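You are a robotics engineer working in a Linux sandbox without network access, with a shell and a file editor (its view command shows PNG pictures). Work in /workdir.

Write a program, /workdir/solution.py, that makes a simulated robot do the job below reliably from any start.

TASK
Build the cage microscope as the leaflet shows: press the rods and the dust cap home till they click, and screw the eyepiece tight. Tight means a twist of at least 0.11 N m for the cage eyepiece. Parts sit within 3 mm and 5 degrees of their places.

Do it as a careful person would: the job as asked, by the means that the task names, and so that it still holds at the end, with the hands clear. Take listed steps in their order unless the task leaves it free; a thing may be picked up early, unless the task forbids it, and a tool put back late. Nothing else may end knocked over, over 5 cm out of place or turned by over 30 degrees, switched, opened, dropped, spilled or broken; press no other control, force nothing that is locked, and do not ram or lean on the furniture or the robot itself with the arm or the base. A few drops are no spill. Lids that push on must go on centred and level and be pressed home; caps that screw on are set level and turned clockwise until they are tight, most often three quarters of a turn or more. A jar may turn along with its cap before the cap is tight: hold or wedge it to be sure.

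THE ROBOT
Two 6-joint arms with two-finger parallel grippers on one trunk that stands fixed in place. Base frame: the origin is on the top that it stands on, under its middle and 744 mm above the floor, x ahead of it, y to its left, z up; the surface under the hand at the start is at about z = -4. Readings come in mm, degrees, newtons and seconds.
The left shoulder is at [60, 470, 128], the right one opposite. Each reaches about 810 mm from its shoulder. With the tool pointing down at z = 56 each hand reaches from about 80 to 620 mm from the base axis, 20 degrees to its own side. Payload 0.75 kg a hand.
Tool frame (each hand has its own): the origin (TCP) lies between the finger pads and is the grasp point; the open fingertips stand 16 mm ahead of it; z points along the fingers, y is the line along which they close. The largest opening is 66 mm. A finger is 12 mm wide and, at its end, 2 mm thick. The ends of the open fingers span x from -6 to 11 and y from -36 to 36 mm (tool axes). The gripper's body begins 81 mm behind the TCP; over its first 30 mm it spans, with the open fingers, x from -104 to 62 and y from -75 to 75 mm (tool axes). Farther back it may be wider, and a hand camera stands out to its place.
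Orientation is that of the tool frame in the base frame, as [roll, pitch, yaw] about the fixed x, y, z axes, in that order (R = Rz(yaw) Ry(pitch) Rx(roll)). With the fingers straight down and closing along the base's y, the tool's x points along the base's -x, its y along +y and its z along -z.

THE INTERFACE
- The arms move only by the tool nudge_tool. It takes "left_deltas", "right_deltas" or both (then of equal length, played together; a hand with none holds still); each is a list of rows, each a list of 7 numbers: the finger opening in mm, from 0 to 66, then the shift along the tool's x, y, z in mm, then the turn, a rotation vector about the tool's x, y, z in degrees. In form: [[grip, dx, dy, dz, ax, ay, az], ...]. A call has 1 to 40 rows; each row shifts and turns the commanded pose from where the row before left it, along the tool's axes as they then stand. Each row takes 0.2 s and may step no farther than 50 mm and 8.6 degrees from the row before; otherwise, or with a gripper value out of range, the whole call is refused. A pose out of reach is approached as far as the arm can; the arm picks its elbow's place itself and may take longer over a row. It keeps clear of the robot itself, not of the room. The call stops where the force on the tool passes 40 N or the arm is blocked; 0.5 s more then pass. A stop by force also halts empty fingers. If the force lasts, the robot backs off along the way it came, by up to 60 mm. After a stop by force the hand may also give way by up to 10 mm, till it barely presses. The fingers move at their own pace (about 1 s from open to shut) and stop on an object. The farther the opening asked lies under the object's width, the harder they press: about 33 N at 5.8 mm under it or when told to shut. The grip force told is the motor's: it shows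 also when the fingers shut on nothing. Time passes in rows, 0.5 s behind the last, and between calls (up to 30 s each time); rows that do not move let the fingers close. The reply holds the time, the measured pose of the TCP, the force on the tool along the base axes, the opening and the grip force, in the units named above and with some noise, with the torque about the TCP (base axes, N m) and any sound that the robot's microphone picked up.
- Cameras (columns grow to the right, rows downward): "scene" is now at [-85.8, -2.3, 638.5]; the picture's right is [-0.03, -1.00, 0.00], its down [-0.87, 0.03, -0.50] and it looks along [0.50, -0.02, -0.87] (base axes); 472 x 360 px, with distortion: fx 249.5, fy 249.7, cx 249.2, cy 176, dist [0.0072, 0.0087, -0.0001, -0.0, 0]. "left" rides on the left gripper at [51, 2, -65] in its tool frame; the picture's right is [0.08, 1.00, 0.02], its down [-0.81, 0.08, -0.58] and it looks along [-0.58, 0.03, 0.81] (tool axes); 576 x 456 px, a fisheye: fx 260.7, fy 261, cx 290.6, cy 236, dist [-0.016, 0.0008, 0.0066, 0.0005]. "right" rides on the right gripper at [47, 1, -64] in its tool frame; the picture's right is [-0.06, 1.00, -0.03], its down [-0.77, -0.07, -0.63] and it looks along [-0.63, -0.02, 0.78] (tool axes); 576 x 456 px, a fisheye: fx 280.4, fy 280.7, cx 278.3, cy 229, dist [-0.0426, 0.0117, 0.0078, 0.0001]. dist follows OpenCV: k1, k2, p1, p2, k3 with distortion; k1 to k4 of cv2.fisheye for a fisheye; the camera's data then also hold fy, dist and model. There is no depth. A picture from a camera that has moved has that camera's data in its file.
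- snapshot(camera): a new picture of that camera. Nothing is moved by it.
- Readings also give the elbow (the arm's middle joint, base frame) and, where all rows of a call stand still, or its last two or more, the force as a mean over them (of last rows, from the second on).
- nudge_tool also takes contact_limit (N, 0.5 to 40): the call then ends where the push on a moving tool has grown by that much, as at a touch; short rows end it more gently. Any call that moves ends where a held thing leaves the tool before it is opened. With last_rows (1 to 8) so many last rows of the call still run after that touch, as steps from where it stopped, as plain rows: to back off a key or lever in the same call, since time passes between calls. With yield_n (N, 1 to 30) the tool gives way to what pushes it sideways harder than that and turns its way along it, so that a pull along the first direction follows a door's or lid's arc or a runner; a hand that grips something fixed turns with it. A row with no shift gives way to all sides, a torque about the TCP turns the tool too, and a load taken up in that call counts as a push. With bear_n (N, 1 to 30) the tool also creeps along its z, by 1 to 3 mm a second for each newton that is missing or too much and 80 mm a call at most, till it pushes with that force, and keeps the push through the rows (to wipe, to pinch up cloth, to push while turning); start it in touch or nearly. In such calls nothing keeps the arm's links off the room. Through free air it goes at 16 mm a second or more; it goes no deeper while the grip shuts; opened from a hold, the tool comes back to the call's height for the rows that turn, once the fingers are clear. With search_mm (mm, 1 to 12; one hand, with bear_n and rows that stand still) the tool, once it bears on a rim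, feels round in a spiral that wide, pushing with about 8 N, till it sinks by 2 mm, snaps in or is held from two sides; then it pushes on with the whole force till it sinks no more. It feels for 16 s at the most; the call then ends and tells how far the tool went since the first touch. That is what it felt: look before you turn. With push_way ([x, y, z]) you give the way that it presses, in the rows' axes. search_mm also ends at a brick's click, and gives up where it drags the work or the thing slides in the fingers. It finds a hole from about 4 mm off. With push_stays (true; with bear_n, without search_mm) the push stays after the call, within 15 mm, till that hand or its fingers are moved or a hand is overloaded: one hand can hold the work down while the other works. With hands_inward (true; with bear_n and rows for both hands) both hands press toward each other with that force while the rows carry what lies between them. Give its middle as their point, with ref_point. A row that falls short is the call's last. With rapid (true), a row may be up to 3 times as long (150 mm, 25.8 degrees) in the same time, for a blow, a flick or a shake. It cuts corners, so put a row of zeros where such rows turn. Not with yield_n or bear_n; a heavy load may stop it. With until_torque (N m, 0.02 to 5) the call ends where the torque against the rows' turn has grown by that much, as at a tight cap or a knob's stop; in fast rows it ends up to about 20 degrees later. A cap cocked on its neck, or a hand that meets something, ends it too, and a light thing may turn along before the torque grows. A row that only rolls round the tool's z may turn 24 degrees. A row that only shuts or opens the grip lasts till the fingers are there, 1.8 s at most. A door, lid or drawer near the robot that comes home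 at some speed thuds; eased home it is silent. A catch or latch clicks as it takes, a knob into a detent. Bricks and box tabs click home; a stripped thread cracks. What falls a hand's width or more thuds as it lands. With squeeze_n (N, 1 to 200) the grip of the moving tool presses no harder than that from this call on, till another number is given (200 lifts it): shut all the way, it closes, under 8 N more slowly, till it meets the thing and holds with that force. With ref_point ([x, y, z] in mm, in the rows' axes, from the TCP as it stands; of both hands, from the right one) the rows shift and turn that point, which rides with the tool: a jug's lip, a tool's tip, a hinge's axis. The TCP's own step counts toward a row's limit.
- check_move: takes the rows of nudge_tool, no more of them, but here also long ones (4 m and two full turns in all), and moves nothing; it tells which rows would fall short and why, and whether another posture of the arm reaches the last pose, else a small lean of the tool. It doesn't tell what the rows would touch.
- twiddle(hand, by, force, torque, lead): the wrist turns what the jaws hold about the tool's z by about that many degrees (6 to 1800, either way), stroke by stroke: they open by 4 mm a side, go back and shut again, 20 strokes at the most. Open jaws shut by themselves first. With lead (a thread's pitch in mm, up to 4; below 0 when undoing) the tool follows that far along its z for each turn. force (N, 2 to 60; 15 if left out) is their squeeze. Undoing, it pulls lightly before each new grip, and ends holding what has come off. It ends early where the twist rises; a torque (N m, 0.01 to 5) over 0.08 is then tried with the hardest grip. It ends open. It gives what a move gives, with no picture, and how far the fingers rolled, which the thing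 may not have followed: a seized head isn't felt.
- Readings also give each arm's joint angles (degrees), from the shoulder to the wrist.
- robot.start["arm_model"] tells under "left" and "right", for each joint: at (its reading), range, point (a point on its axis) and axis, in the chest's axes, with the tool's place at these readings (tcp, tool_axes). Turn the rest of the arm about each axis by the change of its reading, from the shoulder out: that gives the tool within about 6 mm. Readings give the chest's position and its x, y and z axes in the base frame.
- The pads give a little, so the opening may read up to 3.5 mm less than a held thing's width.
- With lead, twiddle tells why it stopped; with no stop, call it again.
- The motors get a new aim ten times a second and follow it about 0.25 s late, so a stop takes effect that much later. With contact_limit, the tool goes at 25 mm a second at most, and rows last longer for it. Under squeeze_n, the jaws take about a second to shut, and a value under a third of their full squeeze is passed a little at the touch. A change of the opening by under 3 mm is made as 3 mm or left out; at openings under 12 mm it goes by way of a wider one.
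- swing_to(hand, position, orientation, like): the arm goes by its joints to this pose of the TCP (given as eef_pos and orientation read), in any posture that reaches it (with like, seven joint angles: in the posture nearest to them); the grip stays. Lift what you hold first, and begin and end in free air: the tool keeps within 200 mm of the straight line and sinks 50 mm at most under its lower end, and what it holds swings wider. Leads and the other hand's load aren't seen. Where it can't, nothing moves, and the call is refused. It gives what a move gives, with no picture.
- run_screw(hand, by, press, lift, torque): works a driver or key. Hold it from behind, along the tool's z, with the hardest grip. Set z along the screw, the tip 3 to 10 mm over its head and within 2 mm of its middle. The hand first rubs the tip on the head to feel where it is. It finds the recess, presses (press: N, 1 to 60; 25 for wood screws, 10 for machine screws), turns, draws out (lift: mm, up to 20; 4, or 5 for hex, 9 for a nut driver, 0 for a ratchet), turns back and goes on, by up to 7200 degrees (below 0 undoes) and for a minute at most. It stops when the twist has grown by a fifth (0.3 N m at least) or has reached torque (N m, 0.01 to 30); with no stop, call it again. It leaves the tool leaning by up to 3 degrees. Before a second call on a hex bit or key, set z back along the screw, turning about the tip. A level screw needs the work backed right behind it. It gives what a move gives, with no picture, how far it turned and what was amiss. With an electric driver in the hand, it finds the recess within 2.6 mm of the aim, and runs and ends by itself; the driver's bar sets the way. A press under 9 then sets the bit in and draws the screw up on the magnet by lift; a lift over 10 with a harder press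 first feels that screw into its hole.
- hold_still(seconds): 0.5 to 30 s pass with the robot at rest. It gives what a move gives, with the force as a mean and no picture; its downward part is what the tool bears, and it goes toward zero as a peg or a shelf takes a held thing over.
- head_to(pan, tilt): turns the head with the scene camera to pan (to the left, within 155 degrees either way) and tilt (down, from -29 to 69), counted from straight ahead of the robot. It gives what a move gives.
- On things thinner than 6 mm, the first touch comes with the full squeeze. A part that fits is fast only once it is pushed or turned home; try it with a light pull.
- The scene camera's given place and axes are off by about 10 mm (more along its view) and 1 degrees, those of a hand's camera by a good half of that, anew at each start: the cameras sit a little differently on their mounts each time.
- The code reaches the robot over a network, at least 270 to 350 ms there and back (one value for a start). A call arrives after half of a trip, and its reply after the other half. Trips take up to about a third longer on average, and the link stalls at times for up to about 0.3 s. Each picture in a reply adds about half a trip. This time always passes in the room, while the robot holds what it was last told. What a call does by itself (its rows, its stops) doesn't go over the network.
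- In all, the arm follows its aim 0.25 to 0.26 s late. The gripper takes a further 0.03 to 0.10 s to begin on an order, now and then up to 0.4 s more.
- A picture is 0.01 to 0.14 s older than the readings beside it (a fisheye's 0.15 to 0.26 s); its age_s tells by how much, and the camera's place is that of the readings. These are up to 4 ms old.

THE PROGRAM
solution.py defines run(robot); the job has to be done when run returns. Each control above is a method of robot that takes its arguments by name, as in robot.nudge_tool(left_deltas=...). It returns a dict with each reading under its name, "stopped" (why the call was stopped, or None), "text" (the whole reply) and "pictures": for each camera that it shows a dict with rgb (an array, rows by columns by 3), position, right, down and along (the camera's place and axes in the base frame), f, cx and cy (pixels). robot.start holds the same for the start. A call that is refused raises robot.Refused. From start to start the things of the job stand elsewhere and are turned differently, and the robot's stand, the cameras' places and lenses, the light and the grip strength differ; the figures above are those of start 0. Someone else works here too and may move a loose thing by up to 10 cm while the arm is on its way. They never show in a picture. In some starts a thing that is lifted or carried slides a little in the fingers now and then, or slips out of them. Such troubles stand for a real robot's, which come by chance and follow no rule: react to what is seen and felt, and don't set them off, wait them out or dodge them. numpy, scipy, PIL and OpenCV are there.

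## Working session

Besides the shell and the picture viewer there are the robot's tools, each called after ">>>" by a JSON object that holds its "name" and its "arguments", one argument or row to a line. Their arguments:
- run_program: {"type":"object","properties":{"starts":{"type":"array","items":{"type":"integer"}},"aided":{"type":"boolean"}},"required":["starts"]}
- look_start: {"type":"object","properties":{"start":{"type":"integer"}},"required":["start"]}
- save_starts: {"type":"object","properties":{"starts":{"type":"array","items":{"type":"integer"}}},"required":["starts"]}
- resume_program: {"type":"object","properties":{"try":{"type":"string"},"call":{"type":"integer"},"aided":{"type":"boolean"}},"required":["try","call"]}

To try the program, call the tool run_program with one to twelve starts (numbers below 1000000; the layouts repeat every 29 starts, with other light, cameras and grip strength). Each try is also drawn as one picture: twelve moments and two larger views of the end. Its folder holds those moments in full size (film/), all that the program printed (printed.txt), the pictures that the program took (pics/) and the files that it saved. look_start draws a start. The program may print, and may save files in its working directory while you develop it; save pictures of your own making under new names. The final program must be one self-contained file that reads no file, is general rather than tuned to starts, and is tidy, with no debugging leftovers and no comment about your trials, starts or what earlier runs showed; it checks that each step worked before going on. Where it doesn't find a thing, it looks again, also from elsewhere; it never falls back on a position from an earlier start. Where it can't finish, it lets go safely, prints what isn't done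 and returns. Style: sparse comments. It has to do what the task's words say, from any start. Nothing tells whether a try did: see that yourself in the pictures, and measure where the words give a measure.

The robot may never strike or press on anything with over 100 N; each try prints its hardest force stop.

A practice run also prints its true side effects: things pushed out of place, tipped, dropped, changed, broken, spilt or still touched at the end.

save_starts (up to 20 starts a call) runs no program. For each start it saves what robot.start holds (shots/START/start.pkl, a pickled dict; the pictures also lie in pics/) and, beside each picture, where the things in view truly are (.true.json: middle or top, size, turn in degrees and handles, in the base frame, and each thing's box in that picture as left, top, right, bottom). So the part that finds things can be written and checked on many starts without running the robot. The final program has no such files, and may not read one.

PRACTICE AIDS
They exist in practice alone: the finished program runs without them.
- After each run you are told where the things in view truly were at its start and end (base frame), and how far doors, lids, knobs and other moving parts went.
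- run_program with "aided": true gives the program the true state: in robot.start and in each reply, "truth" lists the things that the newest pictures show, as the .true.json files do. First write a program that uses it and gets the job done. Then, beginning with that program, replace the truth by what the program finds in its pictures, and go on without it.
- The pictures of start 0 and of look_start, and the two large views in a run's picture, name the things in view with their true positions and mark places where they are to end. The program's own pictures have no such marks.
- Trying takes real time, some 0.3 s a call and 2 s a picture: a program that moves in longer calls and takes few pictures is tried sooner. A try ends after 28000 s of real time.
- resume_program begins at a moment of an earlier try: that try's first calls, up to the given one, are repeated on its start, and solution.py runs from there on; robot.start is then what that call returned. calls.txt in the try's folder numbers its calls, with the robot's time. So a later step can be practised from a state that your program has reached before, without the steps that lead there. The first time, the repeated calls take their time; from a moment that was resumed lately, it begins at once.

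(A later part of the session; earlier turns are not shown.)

```bash
cd /workdir && ls && wc -l src/*.py exp/*.py
```

```text
exp
pics
runs
shots
solution.py
src
start0
tools
v
   59 src/a_base.py
  156 src/b_arm.py
  162 src/c_parts.py
  197 src/d_vision.py
  101 src/e_survey.py
  120 src/f_plan.py
  104 src/g_job.py
   15 exp/cal0.py
   68 exp/dev.py
   32 exp/e1.py
   24 exp/e2.py
   34 exp/e3.py
   16 exp/e4.py
   17 exp/e5.py
   10 exp/e6.py
   17 exp/e7.py
   31 exp/e8.py
   46 exp/lib0.py
   80 exp/vis0.py
 1289 total
```

```bash
cd /workdir && cat src/a_base.py src/b_arm.py
```

```text
"""Builds the cage microscope with two arms, guided by the hand cameras."""
import copy
import functools
from collections import namedtuple

import cv2
import numpy as np
from numpy.linalg import inv, norm
from scipy import ndimage
from scipy.spatial.transform import Rotation


class Trouble(Exception):
    """A step did not work out."""


# ---------------------------------------------------------------- geometry

def rot(x=0., y=0., z=0.):
    T = np.eye(4)
    T[:3, :3] = cv2.Rodrigues(np.radians([x, y, z]))[0]
    return T


def shift(x=0., y=0., z=0.):
    T = np.eye(4)
    T[:3, 3] = x, y, z
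    return T


def displaced(T, pivot, by):
    """T turned about a point by the last three numbers and shifted by the first three."""
    return shift(*np.add(pivot, by[:3])) @ rot(*by[3:]) @ shift(*np.negative(pivot)) @ T


def turn_of(T):
    return Rotation.from_matrix(T[:3, :3]).as_rotvec(degrees=True)


def apply(T, points):
    return np.asarray(points) @ T[:3, :3].T + T[:3, 3]


def between(A, B, t):
    T = A @ rot(*turn_of(inv(A) @ B) * t)
    T[:3, 3] = A[:3, 3] + t * (B[:3, 3] - A[:3, 3])
    return T


def heading(v):
    return np.degrees(np.arctan2(v[1], v[0]))


def wrap(angle, period=360):
    return (angle + period / 2) % period - period / 2


def grid(*axes):
    return np.stack(np.meshgrid(*axes, indexing='ij'), -1)
# ---------------------------------------------------------------- arms

UPPER, FORE, HAND, CRANK = 305.93, 300., 199.75, 11.31
LOW = np.array([-170, -100, 7, -168, 14, -168])
HIGH = np.array([170, 67, 150, 168, 121, 168])
STIFFNESS = np.array([4., 6.8, 7.2, 2.4, 2.4, 1.])  # N m per degree
OPEN = 66.


def links(q):
    """Frames of elbow, wrist and tool, seen from the shoulder."""
    elbow = rot(z=q[0]) @ rot(y=q[1] + CRANK) @ shift(z=UPPER)
    wrist = elbow @ rot(y=q[2] - CRANK) @ shift(z=FORE)
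    return elbow, wrist, wrist @ rot(z=q[3]) @ rot(y=q[4]) @ rot(z=q[5]) @ shift(z=HAND)


def joints(T):
    w = T[:3, 3] - HAND * T[:3, 2]
    bend = np.arccos(np.clip((w @ w - UPPER ** 2 - FORE ** 2) / (2 * UPPER * FORE), -1, 1))
    lift = np.arctan2(np.hypot(*w[:2]), w[2]) - np.arctan2(FORE * np.sin(bend), UPPER + FORE * np.cos(bend))
    M = (rot(z=heading(w)) @ rot(y=np.degrees(lift + bend))).T @ T
    wrist = np.arctan2(M[1, 2], M[0, 2]), np.arccos(np.clip(M[2, 2], -1, 1)), np.arctan2(M[2, 1], -M[2, 0])
    return np.degrees([0, lift, bend, *wrist]) + [heading(w), -CRANK, CRANK, 0, 0, 0]


def sag_and_friction(q):
    """Degrees by which the command has to lead each joint: against gravity, and to move it."""
    upper, fore = np.sin(np.radians([q[1] + CRANK, q[1] + q[2]]))
    R = rot(y=q[1] + q[2]) @ rot(z=q[3])
    hand = np.cross((R @ rot(y=q[4]))[:3, 2], [0, 0, -1])
    elbow = fore + .2 * hand[1]
    shoulder = 1.3 * upper + elbow
    sag = -np.array([0, .64 * shoulder, .58 * elbow, .4 * hand @ R[:3, 2], .35 * hand @ R[:3, 1], 0])
    return sag, np.array([.31, .1 + .34 * max(shoulder, .6), .47, .12, .11, .23])


class Arm:
    """One arm. Poses are in the table's frame, corrected by the calibration in `errors`."""

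    # shoulder place and tilt, joint offsets, camera place and turn
    SPREAD = np.array([4, 4, 6, .4, .4, 1.5, .6, .6, 2.5, 2, 2, 4, 4, 5, .5, .5, .5])

    def __init__(self, robot, side):
        self.robot, self.side = robot, side
        self.sign = 1 if side == 'left' else -1
        self.shoulder = np.array([60., 470 * self.sign, 128])
        self.errors = np.zeros(len(self.SPREAD))
        self.read(robot.start)
        self.aim, self.aim_known, self.grip, self.other = self.q.copy(), False, OPEN, None
        data = robot.start['pictures'][side]
        camera = shift(*data['position'])
        camera[:3, :3] = Rotation.from_matrix(np.c_[data['right'], data['down'], data['along']]).as_matrix()
        self.bracket = inv(shift(*self.shoulder) @ links(self.q)[2]) @ camera

    def read(self, reply):
        T = shift(*(reply[self.side + '_eef_pos'] - self.shoulder))
        T[:3, :3] = Rotation.from_euler('xyz', reply[self.side + '_orientation'], degrees=True).as_matrix()
        self.q, self.reply = joints(T), reply
        self.opening = reply[self.side + '_opening']
        self.force = np.array(reply.get(self.side + '_mean force', reply[self.side + '_contact_force']))

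    def mount(self):
        return shift(*(self.shoulder + self.errors[:3] + [0, 0, 4])) @ rot(*self.errors[3:5])

    def pose(self, q=None):
        return self.mount() @ links((self.q if q is None else q) + self.errors[5:11])[2]

    def eye(self):
        return shift(*self.errors[11:14]) @ self.bracket @ rot(*self.errors[14:])

    def solve(self, T):
        return joints(inv(self.mount()) @ T) - self.errors[5:11]

    def reaches(self, T, margin=0):
        q = self.solve(T)
        return bool((q > LOW + margin).all() and (q < HIGH - margin).all())

    def jacobian(self, q, point):
        """Millimetres that a point of the tool moves for a degree of each joint."""
        here = apply(self.pose(q), point)
        return np.array([apply(self.pose(q + .01 * e), point) - here for e in np.eye(6)]).T / .01

    def send(self, aims, wait=1, **options):
        rows, last = [], self.aim
        for aim in aims:
            step = inv(links(last)[2]) @ links(aim)[2]
            n = int(max(norm(step[:3, 3]) / 45, norm(turn_of(step)) / 8, abs(aim - last).max() / 12)) + 1
            way = [links(q)[2] for q in np.linspace(last, aim, n + 1)]
            steps = [inv(A) @ B for A, B in zip(way, way[1:])]
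            rows += [[float(v) for v in (self.grip, *D[:3, 3], *turn_of(D))] for D in steps]
            last = aim
        rows += [[float(self.grip), 0, 0, 0, 0, 0, 0]] * wait
        self.aim = last.copy()
        for i in range(0, len(rows), 40):
            self.read(self.robot.nudge_tool(**{self.side + '_deltas': rows[i:i + 40]}, **options))
            if self.reply['stopped']:
                for arm in (self, self.other):
                    arm.read(self.reply)
                    arm.aim, arm.aim_known = arm.q.copy(), False
                raise Trouble(self.reply['stopped'])

    def swing(self, q):
        """Goes to a posture by an absolute command, which also tells where the command stands."""
        aim = q + sag_and_friction(q)[0]
        T = shift(*self.shoulder) @ links(aim)[2]
        angles = Rotation.from_matrix(T[:3, :3]).as_euler('xyz', degrees=True)
        like = np.insert(aim * [-self.sign, 1, 1, -self.sign, 1, -self.sign], 2, 0)
        self.read(self.robot.swing_to(hand=self.side, position=T[:3, 3].tolist(), orientation=angles.tolist(),
                                      like=like.tolist()))
        self.aim, self.aim_known = aim, True

    def follow(self, way, wait=1, **options):
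        aims, last = [], self.q
        for q in way:
            sag, friction = sag_and_friction(q)
            aims.append(q + sag + friction * np.clip((q - last) / .08, -1, 1))
            last = np.clip(last, q - .08, q + .08)
        self.send(aims, wait, **options)

    def line(self, T, step=12., start=None):
        A = self.pose() if start is None else start
        n = int(max(norm(T[:3, 3] - A[:3, 3]) / step, norm(turn_of(inv(A) @ T)) / 5)) + 1
        return [np.clip(self.solve(between(A, T, (i + 1) / n)), LOW - 3, HIGH + 2) for i in range(n)]

    def move(self, T, step=12., wait=1):
        self.follow(self.line(T, step), wait)

    def set_grip(self, opening, **options):
        self.grip = float(np.clip(opening, 0, OPEN))
        self.send([], 2, **options)

    def snapshot(self):
        return Picture(self, self.robot.snapshot(camera=self.side)['pictures'][self.side])

    def settle(self, T, point=(0, 0, 12), within=.5, height=1., tries=12):
        """Brings a point of the tool to its place in spite of the joints' sticking."""
        goal, urge = apply(T, point), np.zeros(3)
        for _ in range(tries):
            miss = goal - apply(self.pose(), point)
            if norm(miss[:2]) < within and abs(miss[2]) < height:
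                break
            J = self.jacobian(self.q, point)[:, :3]
            options = []
            for used in ([0], [1], [2], [0, 1], [0, 2], [1, 2], [0, 1, 2]):
                weight = np.array([1 / within, 1 / within, 1 / height])
                step = np.zeros(3)
                step[used] = np.linalg.lstsq(J[:, used] * weight[:, None], miss * weight)[0]
                options.append((norm((miss - J @ step) * weight) ** 2 + .4 * len(used), step))
            step = min(options, key=lambda o: o[0])[1]
            sag, friction = sag_and_friction(self.q)
            before, way = self.q, np.sign(step)
            urge = np.where(urge * way > 0, urge, 0)
            self.send([np.r_[(before + sag)[:3] + step + way * friction[:3] * .85 + urge, self.aim[3:]]], 1)
            stuck = (self.q - before)[:3] * way < .3 * abs(step)
            urge = np.where(stuck, urge + way * [.06, .15, .12], urge * .5)
        return norm((goal - apply(self.pose(), point))[:2])
```

```bash
cd /workdir && cat src/c_parts.py src/d_vision.py
```

```text
# ---------------------------------------------------------------- parts

def circle(x, y, radius, z, spacing):
    a = np.linspace(0, 2 * np.pi, int(max(8, 2 * np.pi * radius / spacing)), endpoint=False)
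    return np.c_[x + radius * np.cos(a), y + radius * np.sin(a), z + 0 * a, -np.sin(a), np.cos(a), 0 * a]


def segment(a, b, spacing):
    way = np.subtract(b, a)
    n = int(norm(way) / spacing) + 1
    return np.c_[a + np.outer((np.arange(n) + .5) / n, way), np.tile(way / norm(way), (n, 1))]


class Shape:
    """Stacked solids (radius or half sides, bottom, top) with the rims of their bores (x, y, radius, z)."""

    def __init__(self, solids, bores=(), colour=None, face=-1):
        self.solids, self.bores, self.colour = solids, bores, colour
        self.outline, _, self.face = solids[face]
        self.height = solids[-1][2]
        self.radius = max(norm(size) for size, _, _ in solids)
        self.width = 2 * max(np.min(size) for size, _, _ in solids)
        self.period = 0 if np.isscalar(self.outline) else 90 if np.ptp(self.outline) == 0 else 180

    def edges(self, eye, spacing):
        """Points and directions of the edges and of the outline that is seen from `eye`."""
        lines = [circle(*bore, spacing) for bore in self.bores if bore[2] > .6 * spacing]
        for size, bottom, top in self.solids:
            levels = (bottom, top) if top - bottom > 2 else (top,)
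            if np.isscalar(size):
                lines += [circle(0, 0, size, z, spacing) for z in levels]
                a = np.arctan2(eye[1], eye[0]) + np.arccos(size / max(size, norm(eye[:2]))) * np.array([-1, 1])
                corners = size * np.c_[np.cos(a), np.sin(a)]
            else:
                corners = CORNERS * size
                lines += [segment([*corners[i - 1], z], [*corners[i], z], spacing) for i in range(4) for z in levels]
            lines += [segment([*c, bottom], [*c, top], spacing) for c in corners if len(levels) > 1]
        return np.vstack(lines)

    def hides(self, eye, points):
        way, hidden = eye - points + 1e-9, np.zeros(len(points), bool)
        for size, bottom, top in self.solids:
            half = np.broadcast_to(size, 2) - .05
            ends = (np.array([[*-half, bottom + .05], [*half, top - .05]])[:, None] - points) / way
            enter, leave = ends.min(0).max(1), ends.max(0).min(1)
            if np.isscalar(size):
                a, b = (way[:, :2] ** 2).sum(1), (way[:, :2] * points[:, :2]).sum(1)
                root = np.sqrt(np.maximum(b * b - a * ((points[:, :2] ** 2).sum(1) - half[0] ** 2), 0))
                enter, leave = np.maximum(enter, (-b - root) / a), np.minimum(leave, (-b + root) / a)
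            hidden |= np.maximum(enter, 0) < np.minimum(leave, 1)
        return hidden

    def distance(self, points):
        gaps = []
        for size, bottom, top in self.solids:
            aside = norm(points[:, :2], axis=1, keepdims=True) if np.isscalar(size) else abs(points[:, :2])
            out = np.c_[aside - size, np.maximum(bottom - points[:, 2], points[:, 2] - top)]
            gaps.append(norm(np.maximum(out, 0), axis=1) + np.minimum(out.max(1), 0))
        return np.min(gaps, 0)


def rod_holes(radius, z):
    return [(x, y, radius, z) for x, y in 20 * CORNERS]


# A top face's colour: ranges of the logarithms of brightness, red/green and blue/green, less the table's.
CORNERS = np.array([[1, 1], [-1, 1], [-1, -1], [1, -1]])
CELL = [(9.5, .4, 6), (12.5, 6, 17), (11.6, 17, 18)], [(0, 0, 8.9, 18)]
PALE, DARK = [(0, .9), (-.08, .09), (-.11, .09)], [(-2.5, -.18), (-.12, .14), (-.12, .14)]
SHAPES = {
    'base': Shape([((60, 60), 0, 24)], [(0, 0, 13.1, 24), *rod_holes(3.35, 24)], [(-.5, .5), (-.4, -.06), (.05, .3)]),
    'rod stand': Shape([((25, 87.5), 0, 28)], (), PALE),
    'lamp': Shape([(12.5, 0, 29.2)], [(0, 0, 9, 30)], [(-.3, .7), (-.08, .25), (-2, -.2)]),
    'plate': Shape([((27, 27), 0, 12)], [(0, 0, 10.1, 12), *rod_holes(3.5, 12)], DARK),
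    'target cell': Shape(*CELL, PALE),
    'short tube': Shape([(18, 0, 20)], [(0, 0, 13.1, 20)], PALE),
    'objective': Shape(*CELL, [(-.8, .4), (.03, .3), (-.8, -.13)]),
    'long tube': Shape([(18, 0, 32)], [(0, 0, 13.1, 32)], [(-2, .2), (-2, -.25), (-1.2, -.12)]),
    'head plate': Shape([((27, 27), 0, 12), (14.5, 12, 17)], [(0, 0, 9.9, 17), *rod_holes(3.5, 12)],
                        [(-2, .3), (.6, 3), (-1.5, .8)], face=0),
    'eyepiece': Shape([(9.3, .4, 6), (14.8, 6, 29.4), (11.4, 29.4, 39)], (), DARK),
    'dust cap': Shape([(15.5, 0, 13), (14.6, 13, 14)], (), [(-.5, .5), (.2, .9), (-1.5, -.25)]),
    'rod': Shape([(3, 0, 128)], (), PALE),
}


class Part:
    """A thing with its pose on the table or, while it has a holder, in that arm's tool frame."""

    scale = 1.

    def __init__(self, name, local, holder=None):
        self.name, self.shape, self.local, self.holder = name, SHAPES[name], local, holder

    def pose(self, picture=None):
        return self.holder.pose(picture and picture.q) @ self.local if self.holder else self.local

    def place(self, T):
        self.local = inv(self.holder.pose()) @ T if self.holder else T

    def frame(self, picture=None):
        return self.pose(picture) * [self.scale, self.scale, self.scale, 1]

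    def at(self, z):
        return apply(self.frame(), [0, 0, z])

    def middle(self):
        return self.at(self.shape.height / 2)

    def tilt(self):
        return np.degrees(np.arccos(np.clip(self.pose()[2, 2], -1, 1)))

    def distance(self, points):
        return self.shape.distance(apply(inv(self.frame()), points)) * self.scale


# Sections of a finger: tool z, from x, to x, and its inner and outer face beyond half the opening.
FINGER = np.array([[14.5, -1.2, 9.4, -.15, -.15], [-26, -15.1, 17.5, 3.55, 17.5], [-40, -21, 23, 4.8, 24],
                   [-48, -24, 31, 5.5, 27], [-60, -28, 32, 6.5, 31], [-81, -22, 18, 8, 31]])
HOUSING = [((-32, 25), (-73, 73), (-114, -81)), ((-104, -50), (-24, 24), (-135, -97)),
           ((25, 60), (-14, 14), (-88, -62)), ((-35, 28), (-32, 32), (-230, -114))]
PAD = np.array([3.5, 0, 11])


def finger_pieces(opening):
    """Convex pieces of both fingers, each by the corners of two sections."""
    corners = np.array([[(x, opening / 2 + y, s[0]) for x in s[1:3] for y in s[3:]] for s in FINGER])
    return [np.vstack(corners[i:i + 2]) * [1, side, 1] for i in range(len(FINGER) - 1) for side in (1, -1)]


@functools.cache
def gripper(opening):
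    """Points on the gripper's surface."""
    points = [segment(piece[i], piece[i + 4], 3)[:, :3] for piece in finger_pieces(opening) for i in range(4)]
    points += [piece[:4] + [0, 0, 1] for piece in finger_pieces(opening)[:2]]
    for box in HOUSING:
        block = grid(*[np.linspace(a, b, int((b - a) / 9) + 2) for a, b in box]).reshape(-1, 3)
        points.append(block[(block[:, :, None] == box).any((1, 2))])
    return np.vstack(points)


def tool_at(point, turn, lean):
    """The tool's pose with its pads at the point, the fingers leaning from straight down toward `turn`."""
    return shift(*point) @ rot(z=turn) @ rot(y=180 - lean) @ shift(*-PAD)


class Fingertips:
    """The outline of the open fingers' ends, as their own camera sees it."""

    height = 0

    def edges(self, eye, spacing):
        return np.vstack([segment(tip[a], tip[b], spacing) for tip in finger_pieces(OPEN)[:2]
                          for a, b in ((0, 2), (0, 4), (3, 7))])

    def hides(self, eye, points):
        return np.zeros(len(points), bool)


SHAPES['fingertips'] = Fingertips()


# ---------------------------------------------------------------- pictures

BENCH = grid(np.arange(-20, 650, 2.), np.arange(-630, 630, 2.))


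class Picture:
    """A fisheye picture of a hand camera."""

    def __init__(self, arm, data):
        self.arm, self.q, self.opening = arm, arm.q.copy(), arm.opening
        self.f, self.centre = np.array([data['f'], data['fy']]), np.array([data['cx'], data['cy']])
        self.lens = np.r_[data['dist'][::-1], 1]
        self.image = cv2.GaussianBlur(data['rgb'].astype(np.float32), (0, 0), .7)
        self.prepare()

    def prepare(self):
        """Masks the fingers and the lens's dark corners, and relates the colours to the table's."""
        lit = np.argwhere(self.image.max(2) > 45)[:, ::-1].astype(np.int32)
        clear = cv2.fillConvexPoly(np.zeros(self.image.shape[:2], np.float32), cv2.convexHull(lit), 1)
        for piece in finger_pieces(self.opening):
            cv2.fillConvexPoly(clear, cv2.convexHull(self.project(piece, inv(self.arm.eye())).astype(np.int32)), 0)
        self.clear = cv2.erode(clear, np.ones((5, 5)), borderValue=0)
        tint = np.log(self.image + 8) @ np.float32([[1 / 3, 1, 0], [1 / 3, -1, -1], [1 / 3, 0, 1]])
        pixels, weight = self.cover(BENCH[::5, ::5], 0)
        if weight.any():
            tint -= [np.quantile(c, .5, weights=weight, method='inverted_cdf') for c in cv2.split(sample(tint, pixels))]
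        field, strength = edge_field(self.image)
        self.tint, self.field = tint, field / (strength + 2.5 ** 2) * self.clear[..., None]

    def cover(self, places, z):
        """The pixels of a level grid of places, and how well each is seen."""
        points = np.dstack([places, np.full(places.shape[:2], z)])
        pixels, way = self.project(points), self.pose()[:3, 3] - points
        detail = np.clip(way[..., 2] / norm(way, axis=2) ** 3 * self.f[0] ** 2, 0, 1)
        return pixels, (sample(self.clear, pixels) * detail).astype(np.float32)

    def pose(self):
        return self.arm.pose(self.q) @ self.arm.eye()

    def project(self, points, T=None):
        P = apply(inv(self.pose()) if T is None else T, points)
        r = np.hypot(P[..., 0], P[..., 1]) + 1e-9
        angle = np.minimum(np.arctan2(r, P[..., 2]), 1.5)
        return P[..., :2] * (angle * np.polyval(self.lens, angle ** 2) / r)[..., None] * self.f + self.centre

    def outline(self, part, others=()):
        """The part's edge points that should show, their pixels and the normals there."""
        camera, frame = self.pose(), part.frame(self)
        T = inv(camera) @ frame
        eye = inv(T)[:3, 3]
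        lines = part.shape.edges(eye, 3 * norm(eye - [0, 0, part.shape.height / 2]) / self.f[0])
        lines = lines[sample(self.clear, self.project(lines[None, :, :3], T))[0] > 0]
        for other in {part, *others}:
            back = inv(other.frame(self))
            lines = lines[~other.shape.hides(apply(back, camera[:3, 3]), apply(back @ frame, lines[:, :3]))]
        pixels = self.project(lines[:, :3], T)
        along = self.project(lines[:, :3] + .05 * lines[:, 3:], T) - pixels
        return lines[:, :3], pixels, along[:, ::-1] * [1, -1] / (norm(along, axis=1, keepdims=True) + 1e-12)

    def support(self, part, moves, others=()):
        """How many of the part's edge points lie along edges after each of the moves, and of how many."""
        points, _, normals = self.outline(part, others)
        moved = apply(part.frame(self), points) @ moves[:, :3, :3].transpose(0, 2, 1) + moves[:, None, :3, 3]
        x, y = normals.T
        return (sample(self.field, self.project(moved)) * np.c_[x * x - y * y, 2 * x * y]).sum((1, 2)), len(points)

    def match(self, part, reach, others=()):
        """Pairs the part's edge points with the picture's edges up to `reach` pixels from them."""
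        points, pixels, normals = self.outline(part, others)
        steps = np.arange(-reach - .75, reach + .76, .25)
        across = pixels[:, None] + normals[:, None] * steps[:, None]
        profile = sum(sample(self.image, across + k * normals[:, None, ::-1] * [1, -1], cv2.INTER_CUBIC)
                      for k in (-1, 0, 1)) / 3
        slope = norm(profile[:, 4:] - profile[:, :-4], axis=2)
        before, here, after, steps = slope[:, :-2], slope[:, 1:-1], slope[:, 2:], steps[3:-3]
        peaks = (here >= before) & (here > after)
        best = np.arange(len(points)), np.argmax(peaks * np.sqrt(here) * np.exp(-(steps / reach) ** 2), 1)
        bend = np.minimum(before + after - 2 * here, -1e-6)
        offset = (steps + np.clip((before - after) / bend / 8, -.2, .2))[best]
        weights = (peaks * here ** 2 / (here ** 2 + 6 ** 2))[best]
        return Match(self, part, points, pixels + normals * offset[:, None], normals, weights)


class Match(namedtuple('Match', 'picture part points pixels normals weights')):
    def misses(self):
        seen = self.picture.project(apply(self.part.frame(self.picture), self.points))
        return ((seen - self.pixels) * self.normals).sum(1)


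def sample(image, pixels, mode=cv2.INTER_LINEAR):
    if not pixels.size:
        return np.zeros(pixels.shape[:2] + image.shape[2:])
    return cv2.remap(image, pixels.astype(np.float32), None, mode)


def improve(assign, x, spread, matches, noise):
    """A robust least-squares step for the unknowns x, which `assign` puts into effect."""
    def misses(x):
        assign(x * spread)
        return np.concatenate([m.misses() for m in matches]) / noise

    miss, step = misses(x), 0 * x
    J = np.array([misses(x + 1e-3 * e) - miss for e in np.eye(len(x))]).T / 1e-3
    trust = np.concatenate([m.weights for m in matches])
    for slack in (3, 2, 1.5, 1, 1, 1):
        weighted = J.T * trust / (1 + ((miss + J @ step) / slack) ** 2) ** 1.5
        step = -np.linalg.solve(weighted @ J + np.eye(len(x)), weighted @ miss + x)
    assign((x + step) * spread)
    return x + step


def edge_field(image):
    """Edge directions as doubled angles, so that edges of either sign add up and clutter cancels."""
    dy, dx = (np.atleast_3d(cv2.Scharr(image, cv2.CV_32F, *order, scale=1 / 32)) for order in ((0, 1), (1, 0)))
    field = np.dstack([(dx * dx - dy * dy).sum(2), (2 * dx * dy).sum(2)])
    return field, (dx * dx + dy * dy).sum(2, keepdims=True)


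def spot(pictures, shape, places=BENCH, count=1):
    """The likeliest poses of a shape that stands on the table, by its top face's edges and colour."""
    cell, scale = places[1, 0, 0] - places[0, 0, 0], Part.scale
    total, seen = 0, .12 + .04 * len(pictures)
    for picture in pictures:
        pixels, weight = picture.cover(places, shape.face * scale)
        field, strength = edge_field(sample(picture.image, pixels))
        low, high = np.transpose(shape.colour)
        alike = sample(cv2.inRange(picture.tint, low, high), pixels) / np.float32(255)
        total = total + np.dstack([field / (strength + 3 ** 2), alike]) * weight[..., None]
        seen = seen + weight
    *field, alike = cv2.split(total / seen[..., None])
    steps = cell * np.arange(-int(shape.radius / cell) - 6, int(shape.radius / cell) + 7)
    turns = np.arange(0, shape.period or 1, np.degrees(1.5 * cell / shape.radius))
    scores = []
    for turn in turns:
        xy = grid(steps, steps) @ rot(z=turn)[:2, :2] / scale
        outside = (abs(xy) - shape.outline).max(2) if shape.period else norm(xy, axis=2) - shape.outline
        beyond = np.max([outside] + [r - norm(xy - [x, y], axis=2) for x, y, r, _ in shape.bores], 0)
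        face = cv2.GaussianBlur(np.clip(.5 - beyond / cell, 0, 1).astype(np.float32), (0, 0), .6)
        rim, strength = edge_field(face)
        edges = sum(cv2.filter2D(f, -1, k / strength.sum()) for f, k in zip(field, cv2.split(rim)))
        inner, outer = beyond < -.5, abs(outside - 6) < 2.5
        colour = cv2.filter2D(alike, -1, inner / inner.sum() - .6 * outer / outer.sum())
        scores.append(np.maximum(edges + .15, 0) * (colour + .1))
    score, found = np.max(scores, 0), []
    for _ in range(count):
        i = np.unravel_index(score.argmax(), score.shape)
        found.append((score[i], shift(*places[i]) @ rot(z=turns[np.argmax([s[i] for s in scores])])))
        score[norm(places - places[i], axis=2) < shape.width] = 0
    return found


def support(pictures, part, others=(), moves=np.eye(4)[None]):
    hits, counts = zip(*(picture.support(part, moves, others) for picture in pictures))
    return sum(hits) / (sum(counts) + 10)


def hunt(pictures, part, moves, others=()):
    """Moves the part by whichever of the moves the pictures bear out best."""
    scores = support(pictures, part, others, moves)
    part.place(moves[scores.argmax()] @ part.pose())
    return scores.max()


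def shifts(*axes):
    return np.array([shift(*v) for v in grid(*axes).reshape(-1, len(axes))])


def fit(pictures, part, spread, others=(), reaches=(4, 2.5, 1.5), pivot=None):
    """Fits the part's pose to the edges, within the spread of its shift and turn along the table's axes."""
    T, x = part.pose(), np.zeros(6)
    pivot = part.middle() if pivot is None else pivot
    for reach in reaches:
        matches = [picture.match(part, reach, others) for picture in pictures]
        x = improve(lambda by: part.place(displaced(T, pivot, by)), x, np.array(spread), matches, reach / 3)
    return support(pictures, part, others)[0]


def best_views(pictures, place, count=5):
    return sorted(pictures, key=lambda p: -p.cover(place[:2] + 15 * CORNERS[None], 15)[1].sum())[:count]


def standing(pictures, name, places, count):
    for score, T in spot(pictures, SHAPES[name], places, count):
        part = Part(name, T)
        yield np.sqrt(max(score, 0)) * fit(best_views(pictures, T[:3, 3]), part, [3, 3, 0, 0, 0, 4]), part


def lying(pictures, name, places, count):
    shape = SHAPES[name]
    blob = Shape([(.25 * (shape.width + shape.height), 0, shape.radius)], (), shape.colour)
    moves = shifts(*[np.arange(-8, 9, 2)] * 2)
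    for score, T in spot(pictures, blob, places, count):
        views, side = best_views(pictures, T[:3, 3]), rot(y=90) @ shift(*Part.scale * np.array([-shape.radius, 0, -shape.height / 2]))
        parts = sorted((Part(name, T @ rot(z=turn) @ side) for turn in range(0, 360, 15)),
                       key=lambda part: -hunt(views, part, moves))
        for part in parts[:4]:
            yield np.sqrt(max(score, 0)) * fit(views, part, [3, 3, 0, 0, 0, 8]), part
```

```bash
cd /workdir && cat src/e_survey.py src/f_plan.py
```

```text
# ---------------------------------------------------------------- calibration

def finger_picture(pictures):
    """The open fingers before a blank ground, since nothing else is dark in all of the pictures."""
    picture = copy.copy(pictures[0])
    picture.image = np.minimum(np.max([p.image for p in pictures], 0), 150)
    picture.clear = np.ones_like(picture.clear)
    return picture


def find_fingers(arm, pictures):
    def assign(x):
        arm.errors[11:] = x

    picture, tips, x = finger_picture(pictures), Part('fingertips', np.eye(4), arm), np.zeros(6)
    tips.scale = 1
    for reach in (40, 25, 12, 6, 3):
        match = picture.match(tips, reach)
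        x = improve(assign, x, Arm.SPREAD[11:], [match], reach / 2)
    for picture in pictures:
        picture.prepare()
    return match


def sightings(pictures, name):
    """Where a part shows in the single pictures, tied to the place that most of them agree on."""
    top = np.array([0, 0, SHAPES[name].face])
    found = [(picture, *spot([picture], SHAPES[name], BENCH[::2, ::2] if name == 'base' else BENCH)[0])
             for picture in pictures]
    found = [(picture, score, T, picture.project(apply(T, top))) for picture, score, T in found if score > .15]
    if len(found) < 3:
        return []
    part = Part(name, max((f[2] for f in found), key=lambda T: sum(
        score / (1 + (norm(picture.project(apply(T, top)) - pixel) / 40) ** 2) for picture, score, _, pixel in found)))
    return [Match(picture, part, np.array([top, top]), pixel, np.eye(2), np.full(2, 2 * score))
            for picture, score, _, pixel in found]


def adjust(arms, parts, matches, noise, scale_spread):
    """Fits the arms' errors, the parts' places and their common scale to what the pictures show."""
    poses, scale = [part.local for part in parts], Part.scale

    def assign(x):
        for arm, errors in zip(arms, np.split(x[:len(known)], len(arms))):
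            arm.errors = errors
        for part, T, (dx, dy, turn) in zip(parts, poses, x[len(known):-1].reshape(-1, 3)):
            part.local = displaced(T, T[:3, 3], [dx, dy, 0, 0, 0, turn])
        Part.scale = scale + x[-1]

    known = np.concatenate([arm.errors / Arm.SPREAD for arm in arms])
    spread = np.r_[np.tile(Arm.SPREAD, len(arms)), [50, 50, 5] * len(parts), scale_spread]
    improve(assign, np.r_[known, np.zeros(3 * len(parts) + 1)], spread, matches, noise)


def identify(pictures, names, known=(), places=BENCH):
    """Finds the named parts, the clearest first and never two in one place."""
    options, wanted, found = [], list(names), []
    for name in set(names):
        options += (lying if name == 'eyepiece' else standing)(pictures, name, places, 4)
    for score, part in sorted(options, key=lambda option: -option[0]):
        apart = all(other.distance(part.middle()[None])[0] > 3 for other in [*known, *found])
        if part.name in wanted and score > .15 and apart:
            wanted.remove(part.name)
            found.append(part)
    return found


def calibrate(arms, pictures, names):
    """Finds the arms' errors together with the parts that serve as landmarks."""
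    tips = [find_fingers(arm, [p for p in pictures if p.arm is arm]) for arm in arms]
    seen = [m for name in ('base', 'lamp', 'dust cap', 'head plate', 'long tube') for m in sightings(pictures, name)]
    for noise in (25, 12, 6, 3, 1.5):
        adjust(arms, list(dict.fromkeys(m.part for m in seen)), seen + tips, noise, 0)
    for reaches in ((5, 3), (2.5, 1.5)):
        parts = identify(pictures, names)
        for reach in reaches:
            matches = [picture.match(part, reach, parts) for picture in pictures for part in parts]
            adjust(arms, parts, [m for m in matches if len(m.points) > 4] + tips, reach / 3, .05)
    return parts


def fit_rod(pictures, rod, others, most=5):
    foot, tilts = rod.at(11), np.arange(-most, most + .1, .5)
    hunt(pictures, rod, np.array([displaced(np.eye(4), foot, [0, 0, 0, a, b, 0]) for a in tilts for b in tilts]), others)
    return fit(pictures, rod, [.4, .4, .5, 1, 1, 0], others, (2, 1.5), foot)


ROOM = grid(np.arange(-160, 800, 8.), np.arange(-760, 760, 8.), np.arange(0, 400, 8.))


def free_room(pictures, parts):
    """Distances from whatever is neither a known part nor air through which the bare table was seen."""
    votes = 0
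    for picture in pictures:
        smooth = edge_field(cv2.GaussianBlur(picture.image, (0, 0), 1))[1][..., 0] < 3.5 ** 2
        plain = cv2.inRange(picture.tint, (-.5, -.05, -.05), (.25, .05, .05)) * smooth * picture.clear / 255
        plain = cv2.morphologyEx(plain, cv2.MORPH_OPEN, np.ones((9, 9)))
        votes = votes + np.array([sample(plain, picture.project(sheet)) for sheet in ROOM])
    solid, floor = np.minimum.accumulate(votes < 1.5, 2), ROOM[:, :, 1].reshape(-1, 3)
    solid[np.min([part.distance(floor) for part in parts], 0).reshape(solid.shape[:2]) < 28] = False
    return 8 * ndimage.distance_transform_edt(~ndimage.minimum_filter(solid, (3, 3, 1))).astype(np.float32) - 4
# ---------------------------------------------------------------- planning

# How high over a part's bottom the fingers end, and the leans of the tool in order of preference.
GRIPS = {
    'lamp': (14, (0, 15, 30, 45)),
    'rod': (112, (0, 12, 24, 36)),
    'plate': (3, (0, 15, 30, 42)),
    'target cell': (8, (42, 48, 36)),
    'short tube': (6, (50, 55, 45)),
    'objective': (8, (36, 42, 30, 48)),
    'long tube': (20, (30, 15, 45, 0)),
    'head plate': (3, (0, 15, 30, 42)),
    'eyepiece': (14, (0,)),
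    'dust cap': (4, (0, 15, 30, 45)),
}
Plan = namedtuple('Plan', 'cost arm grasp start goal')


def grasp_of(name, lean, lies=False):
    """The tool's pose in the part's frame."""
    if lies:
        return tool_at([0, 0, max(SHAPES[name].height / 2 - 2, SHAPES[name].height - 25)], 0, lean)
    T = tool_at([0, 0, 0], 0, lean)
    return shift(z=GRIPS[name][0] * Part.scale - apply(T, gripper(OPEN))[:, 2].min()) @ T


def jaws(part, spare):
    return min(OPEN, round(part.shape.width * Part.scale + spare))


class Bench:
    """The arms, what is known of the things on the table, and moves that keep clear of them."""

    def __init__(self, robot):
        self.robot, self.arms = robot, [Arm(robot, 'left'), Arm(robot, 'right')]
        self.arms[0].other, self.arms[1].other = self.arms[::-1]
        self.parts, self.room = [], np.full(ROOM.shape[:3], 99.)

    def gaps(self, points, ignored=()):
        """The least distances of the points from the known parts, from the table and from anything else."""
        low, high = points.min(0), points.max(0)
        near = [part for part in self.parts if part not in ignored and part.holder not in self.arms and
                norm(part.middle() - np.clip(part.middle(), low, high)) < part.shape.radius + part.shape.height / 2 + 30]
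        unknown = ndimage.map_coordinates(self.room, (points - ROOM[0, 0, 0]).T / 8, order=1, mode='nearest')
        return np.array([part.distance(points).min() for part in near] + [low[2]]), unknown.min()

    def risk(self, arm, T, opening, ignored=()):
        if not arm.reaches(T, 2) or not arm.reaches(shift(z=30) @ T):
            return np.inf
        known, unknown = self.gaps(apply(T, gripper(opening)), ignored)
        q = arm.solve(T)
        strain = np.exp(-np.minimum(q - LOW, HIGH - q) / [5, 5, 15, 5, 10, 5]).sum() + (abs(q[3]) / 150) ** 2
        return np.inf if known.min() < 1 else 4 * np.exp(-known / 5).sum() + 8 * np.exp(-unknown / 10) + 2 * strain

    def best_turn(self, arm, part, T, grasp, spare, rise=0):
        """Of the part's equivalent poses at T, the one that suits this grasp best."""
        step = 180 if abs(T[2, 2]) < .5 else part.shape.period or 15
        poses = [T @ rot(z=turn) for turn in range(0, 360, step)]
        return min(((self.risk(arm, U @ grasp, jaws(part, spare), [part]), U) for U in poses
                    if arm.reaches(shift(z=rise) @ U @ grasp)), key=lambda option: option[0], default=(np.inf, T))

    def plans(self, part, start, goal, leans, rise=0):
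        for arm in self.arms:
            for rank, lean in enumerate(leans):
                grasp = grasp_of(part.name, lean, abs(start[2, 2]) < .5)
                taking, first = self.best_turn(arm, part, start, grasp, 16)
                if taking < np.inf:
                    setting, last = self.best_turn(arm, part, goal, grasp, 5, rise)
                    yield Plan(taking + setting + .3 * rank, arm, grasp, first, last)

    def plan(self, *arguments):
        return min(self.plans(*arguments), key=lambda plan: plan.cost, default=Plan(np.inf, *[None] * 4))

    def open_places(self, part):
        """Places on the table with room around them, the roomiest and most central first."""
        places = grid(np.arange(120, 520, 10.), np.arange(-400, 400, 10.), [8.]).reshape(-1, 3)
        room = ndimage.map_coordinates(self.room, (places - ROOM[0, 0, 0]).T / 8, order=1)
        room = np.min([room] + [other.distance(places) for other in self.parts if other is not part], 0)
        worth = np.where(room > part.shape.radius + 12, np.minimum(room, 70) - .15 * abs(places[:, 1]), -np.inf)
        while worth.max() > -np.inf:
            place = places[worth.argmax()]
            worth[norm(places - place, axis=1) < 45] = -np.inf
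            yield shift(*place[:2])

    def load(self, arm):
        """Points on the gripper and on what it holds."""
        held = [apply(part.local, Part.scale * part.shape.edges(np.ones(3), 6)[:, :3])
                for part in self.parts if part.holder is arm]
        return np.vstack([gripper(round(max(arm.opening, arm.grip))), *held])

    def travel(self, arm, T):
        """Rises, crosses and sinks to a pose, by the lowest way that keeps well clear of everything."""
        load, ways = self.load(arm), []

        def raised(U, floor):
            U = shift(z=max(0, floor - apply(U, load)[:, 2].min())) @ U
            wrist = apply(U, [0, 0, -HAND]) - arm.mount()[:3, 3]
            beyond = 1 - np.sqrt(max((UPPER + FORE - 2) ** 2 - wrist[2] ** 2, 0)) / norm(wrist[:2])
            return shift(*-max(beyond, 0) * wrist[:2]) @ U

        for floor, detour in [(0, 0), (70, 0), (120, 0), (175, 0), (220, 0), (200, 1), (250, 1)]:
            first, last = raised(arm.pose(), floor), raised(T, floor)
            middle = [raised(tool_at([300, 220 * arm.sign, 0], -45 * arm.sign, 10), floor)] * detour
            stops = [np.clip(arm.solve(U), LOW, HIGH) for U in (first, *middle, last)]
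            across = [q for a, b in zip(stops, stops[1:])
                      for q in np.linspace(a, b, int((abs(b - a) / [3, 3, 4, 8, 8, 8]).max()) + 2)[1:]]
            legs = [arm.line(first, 20), across, arm.line(T, 20, last)]
            gaps = [self.gaps(apply(arm.pose(q), load)) for leg in legs for q in leg]
            risk = sum(np.exp(-known.min() / 7) + .3 * np.exp(-unknown / 10) for known, unknown in gaps)
            ways.append((risk + .0002 * floor + .05 * detour, legs))
        for leg in min(ways, key=lambda way: way[0])[1]:
            if abs(leg[-1] - arm.q).max() > .3:
                arm.follow(leg)
            if not arm.aim_known and self.gaps(apply(arm.pose(), load))[0].min() > 20:
                arm.swing(arm.q)

    def park(self, arm):
        T = tool_at([330, 470 * arm.sign, 260], 0, 0)
        if norm((T - arm.pose())[:3, 3]) > 40:
            self.travel(arm, T)
```

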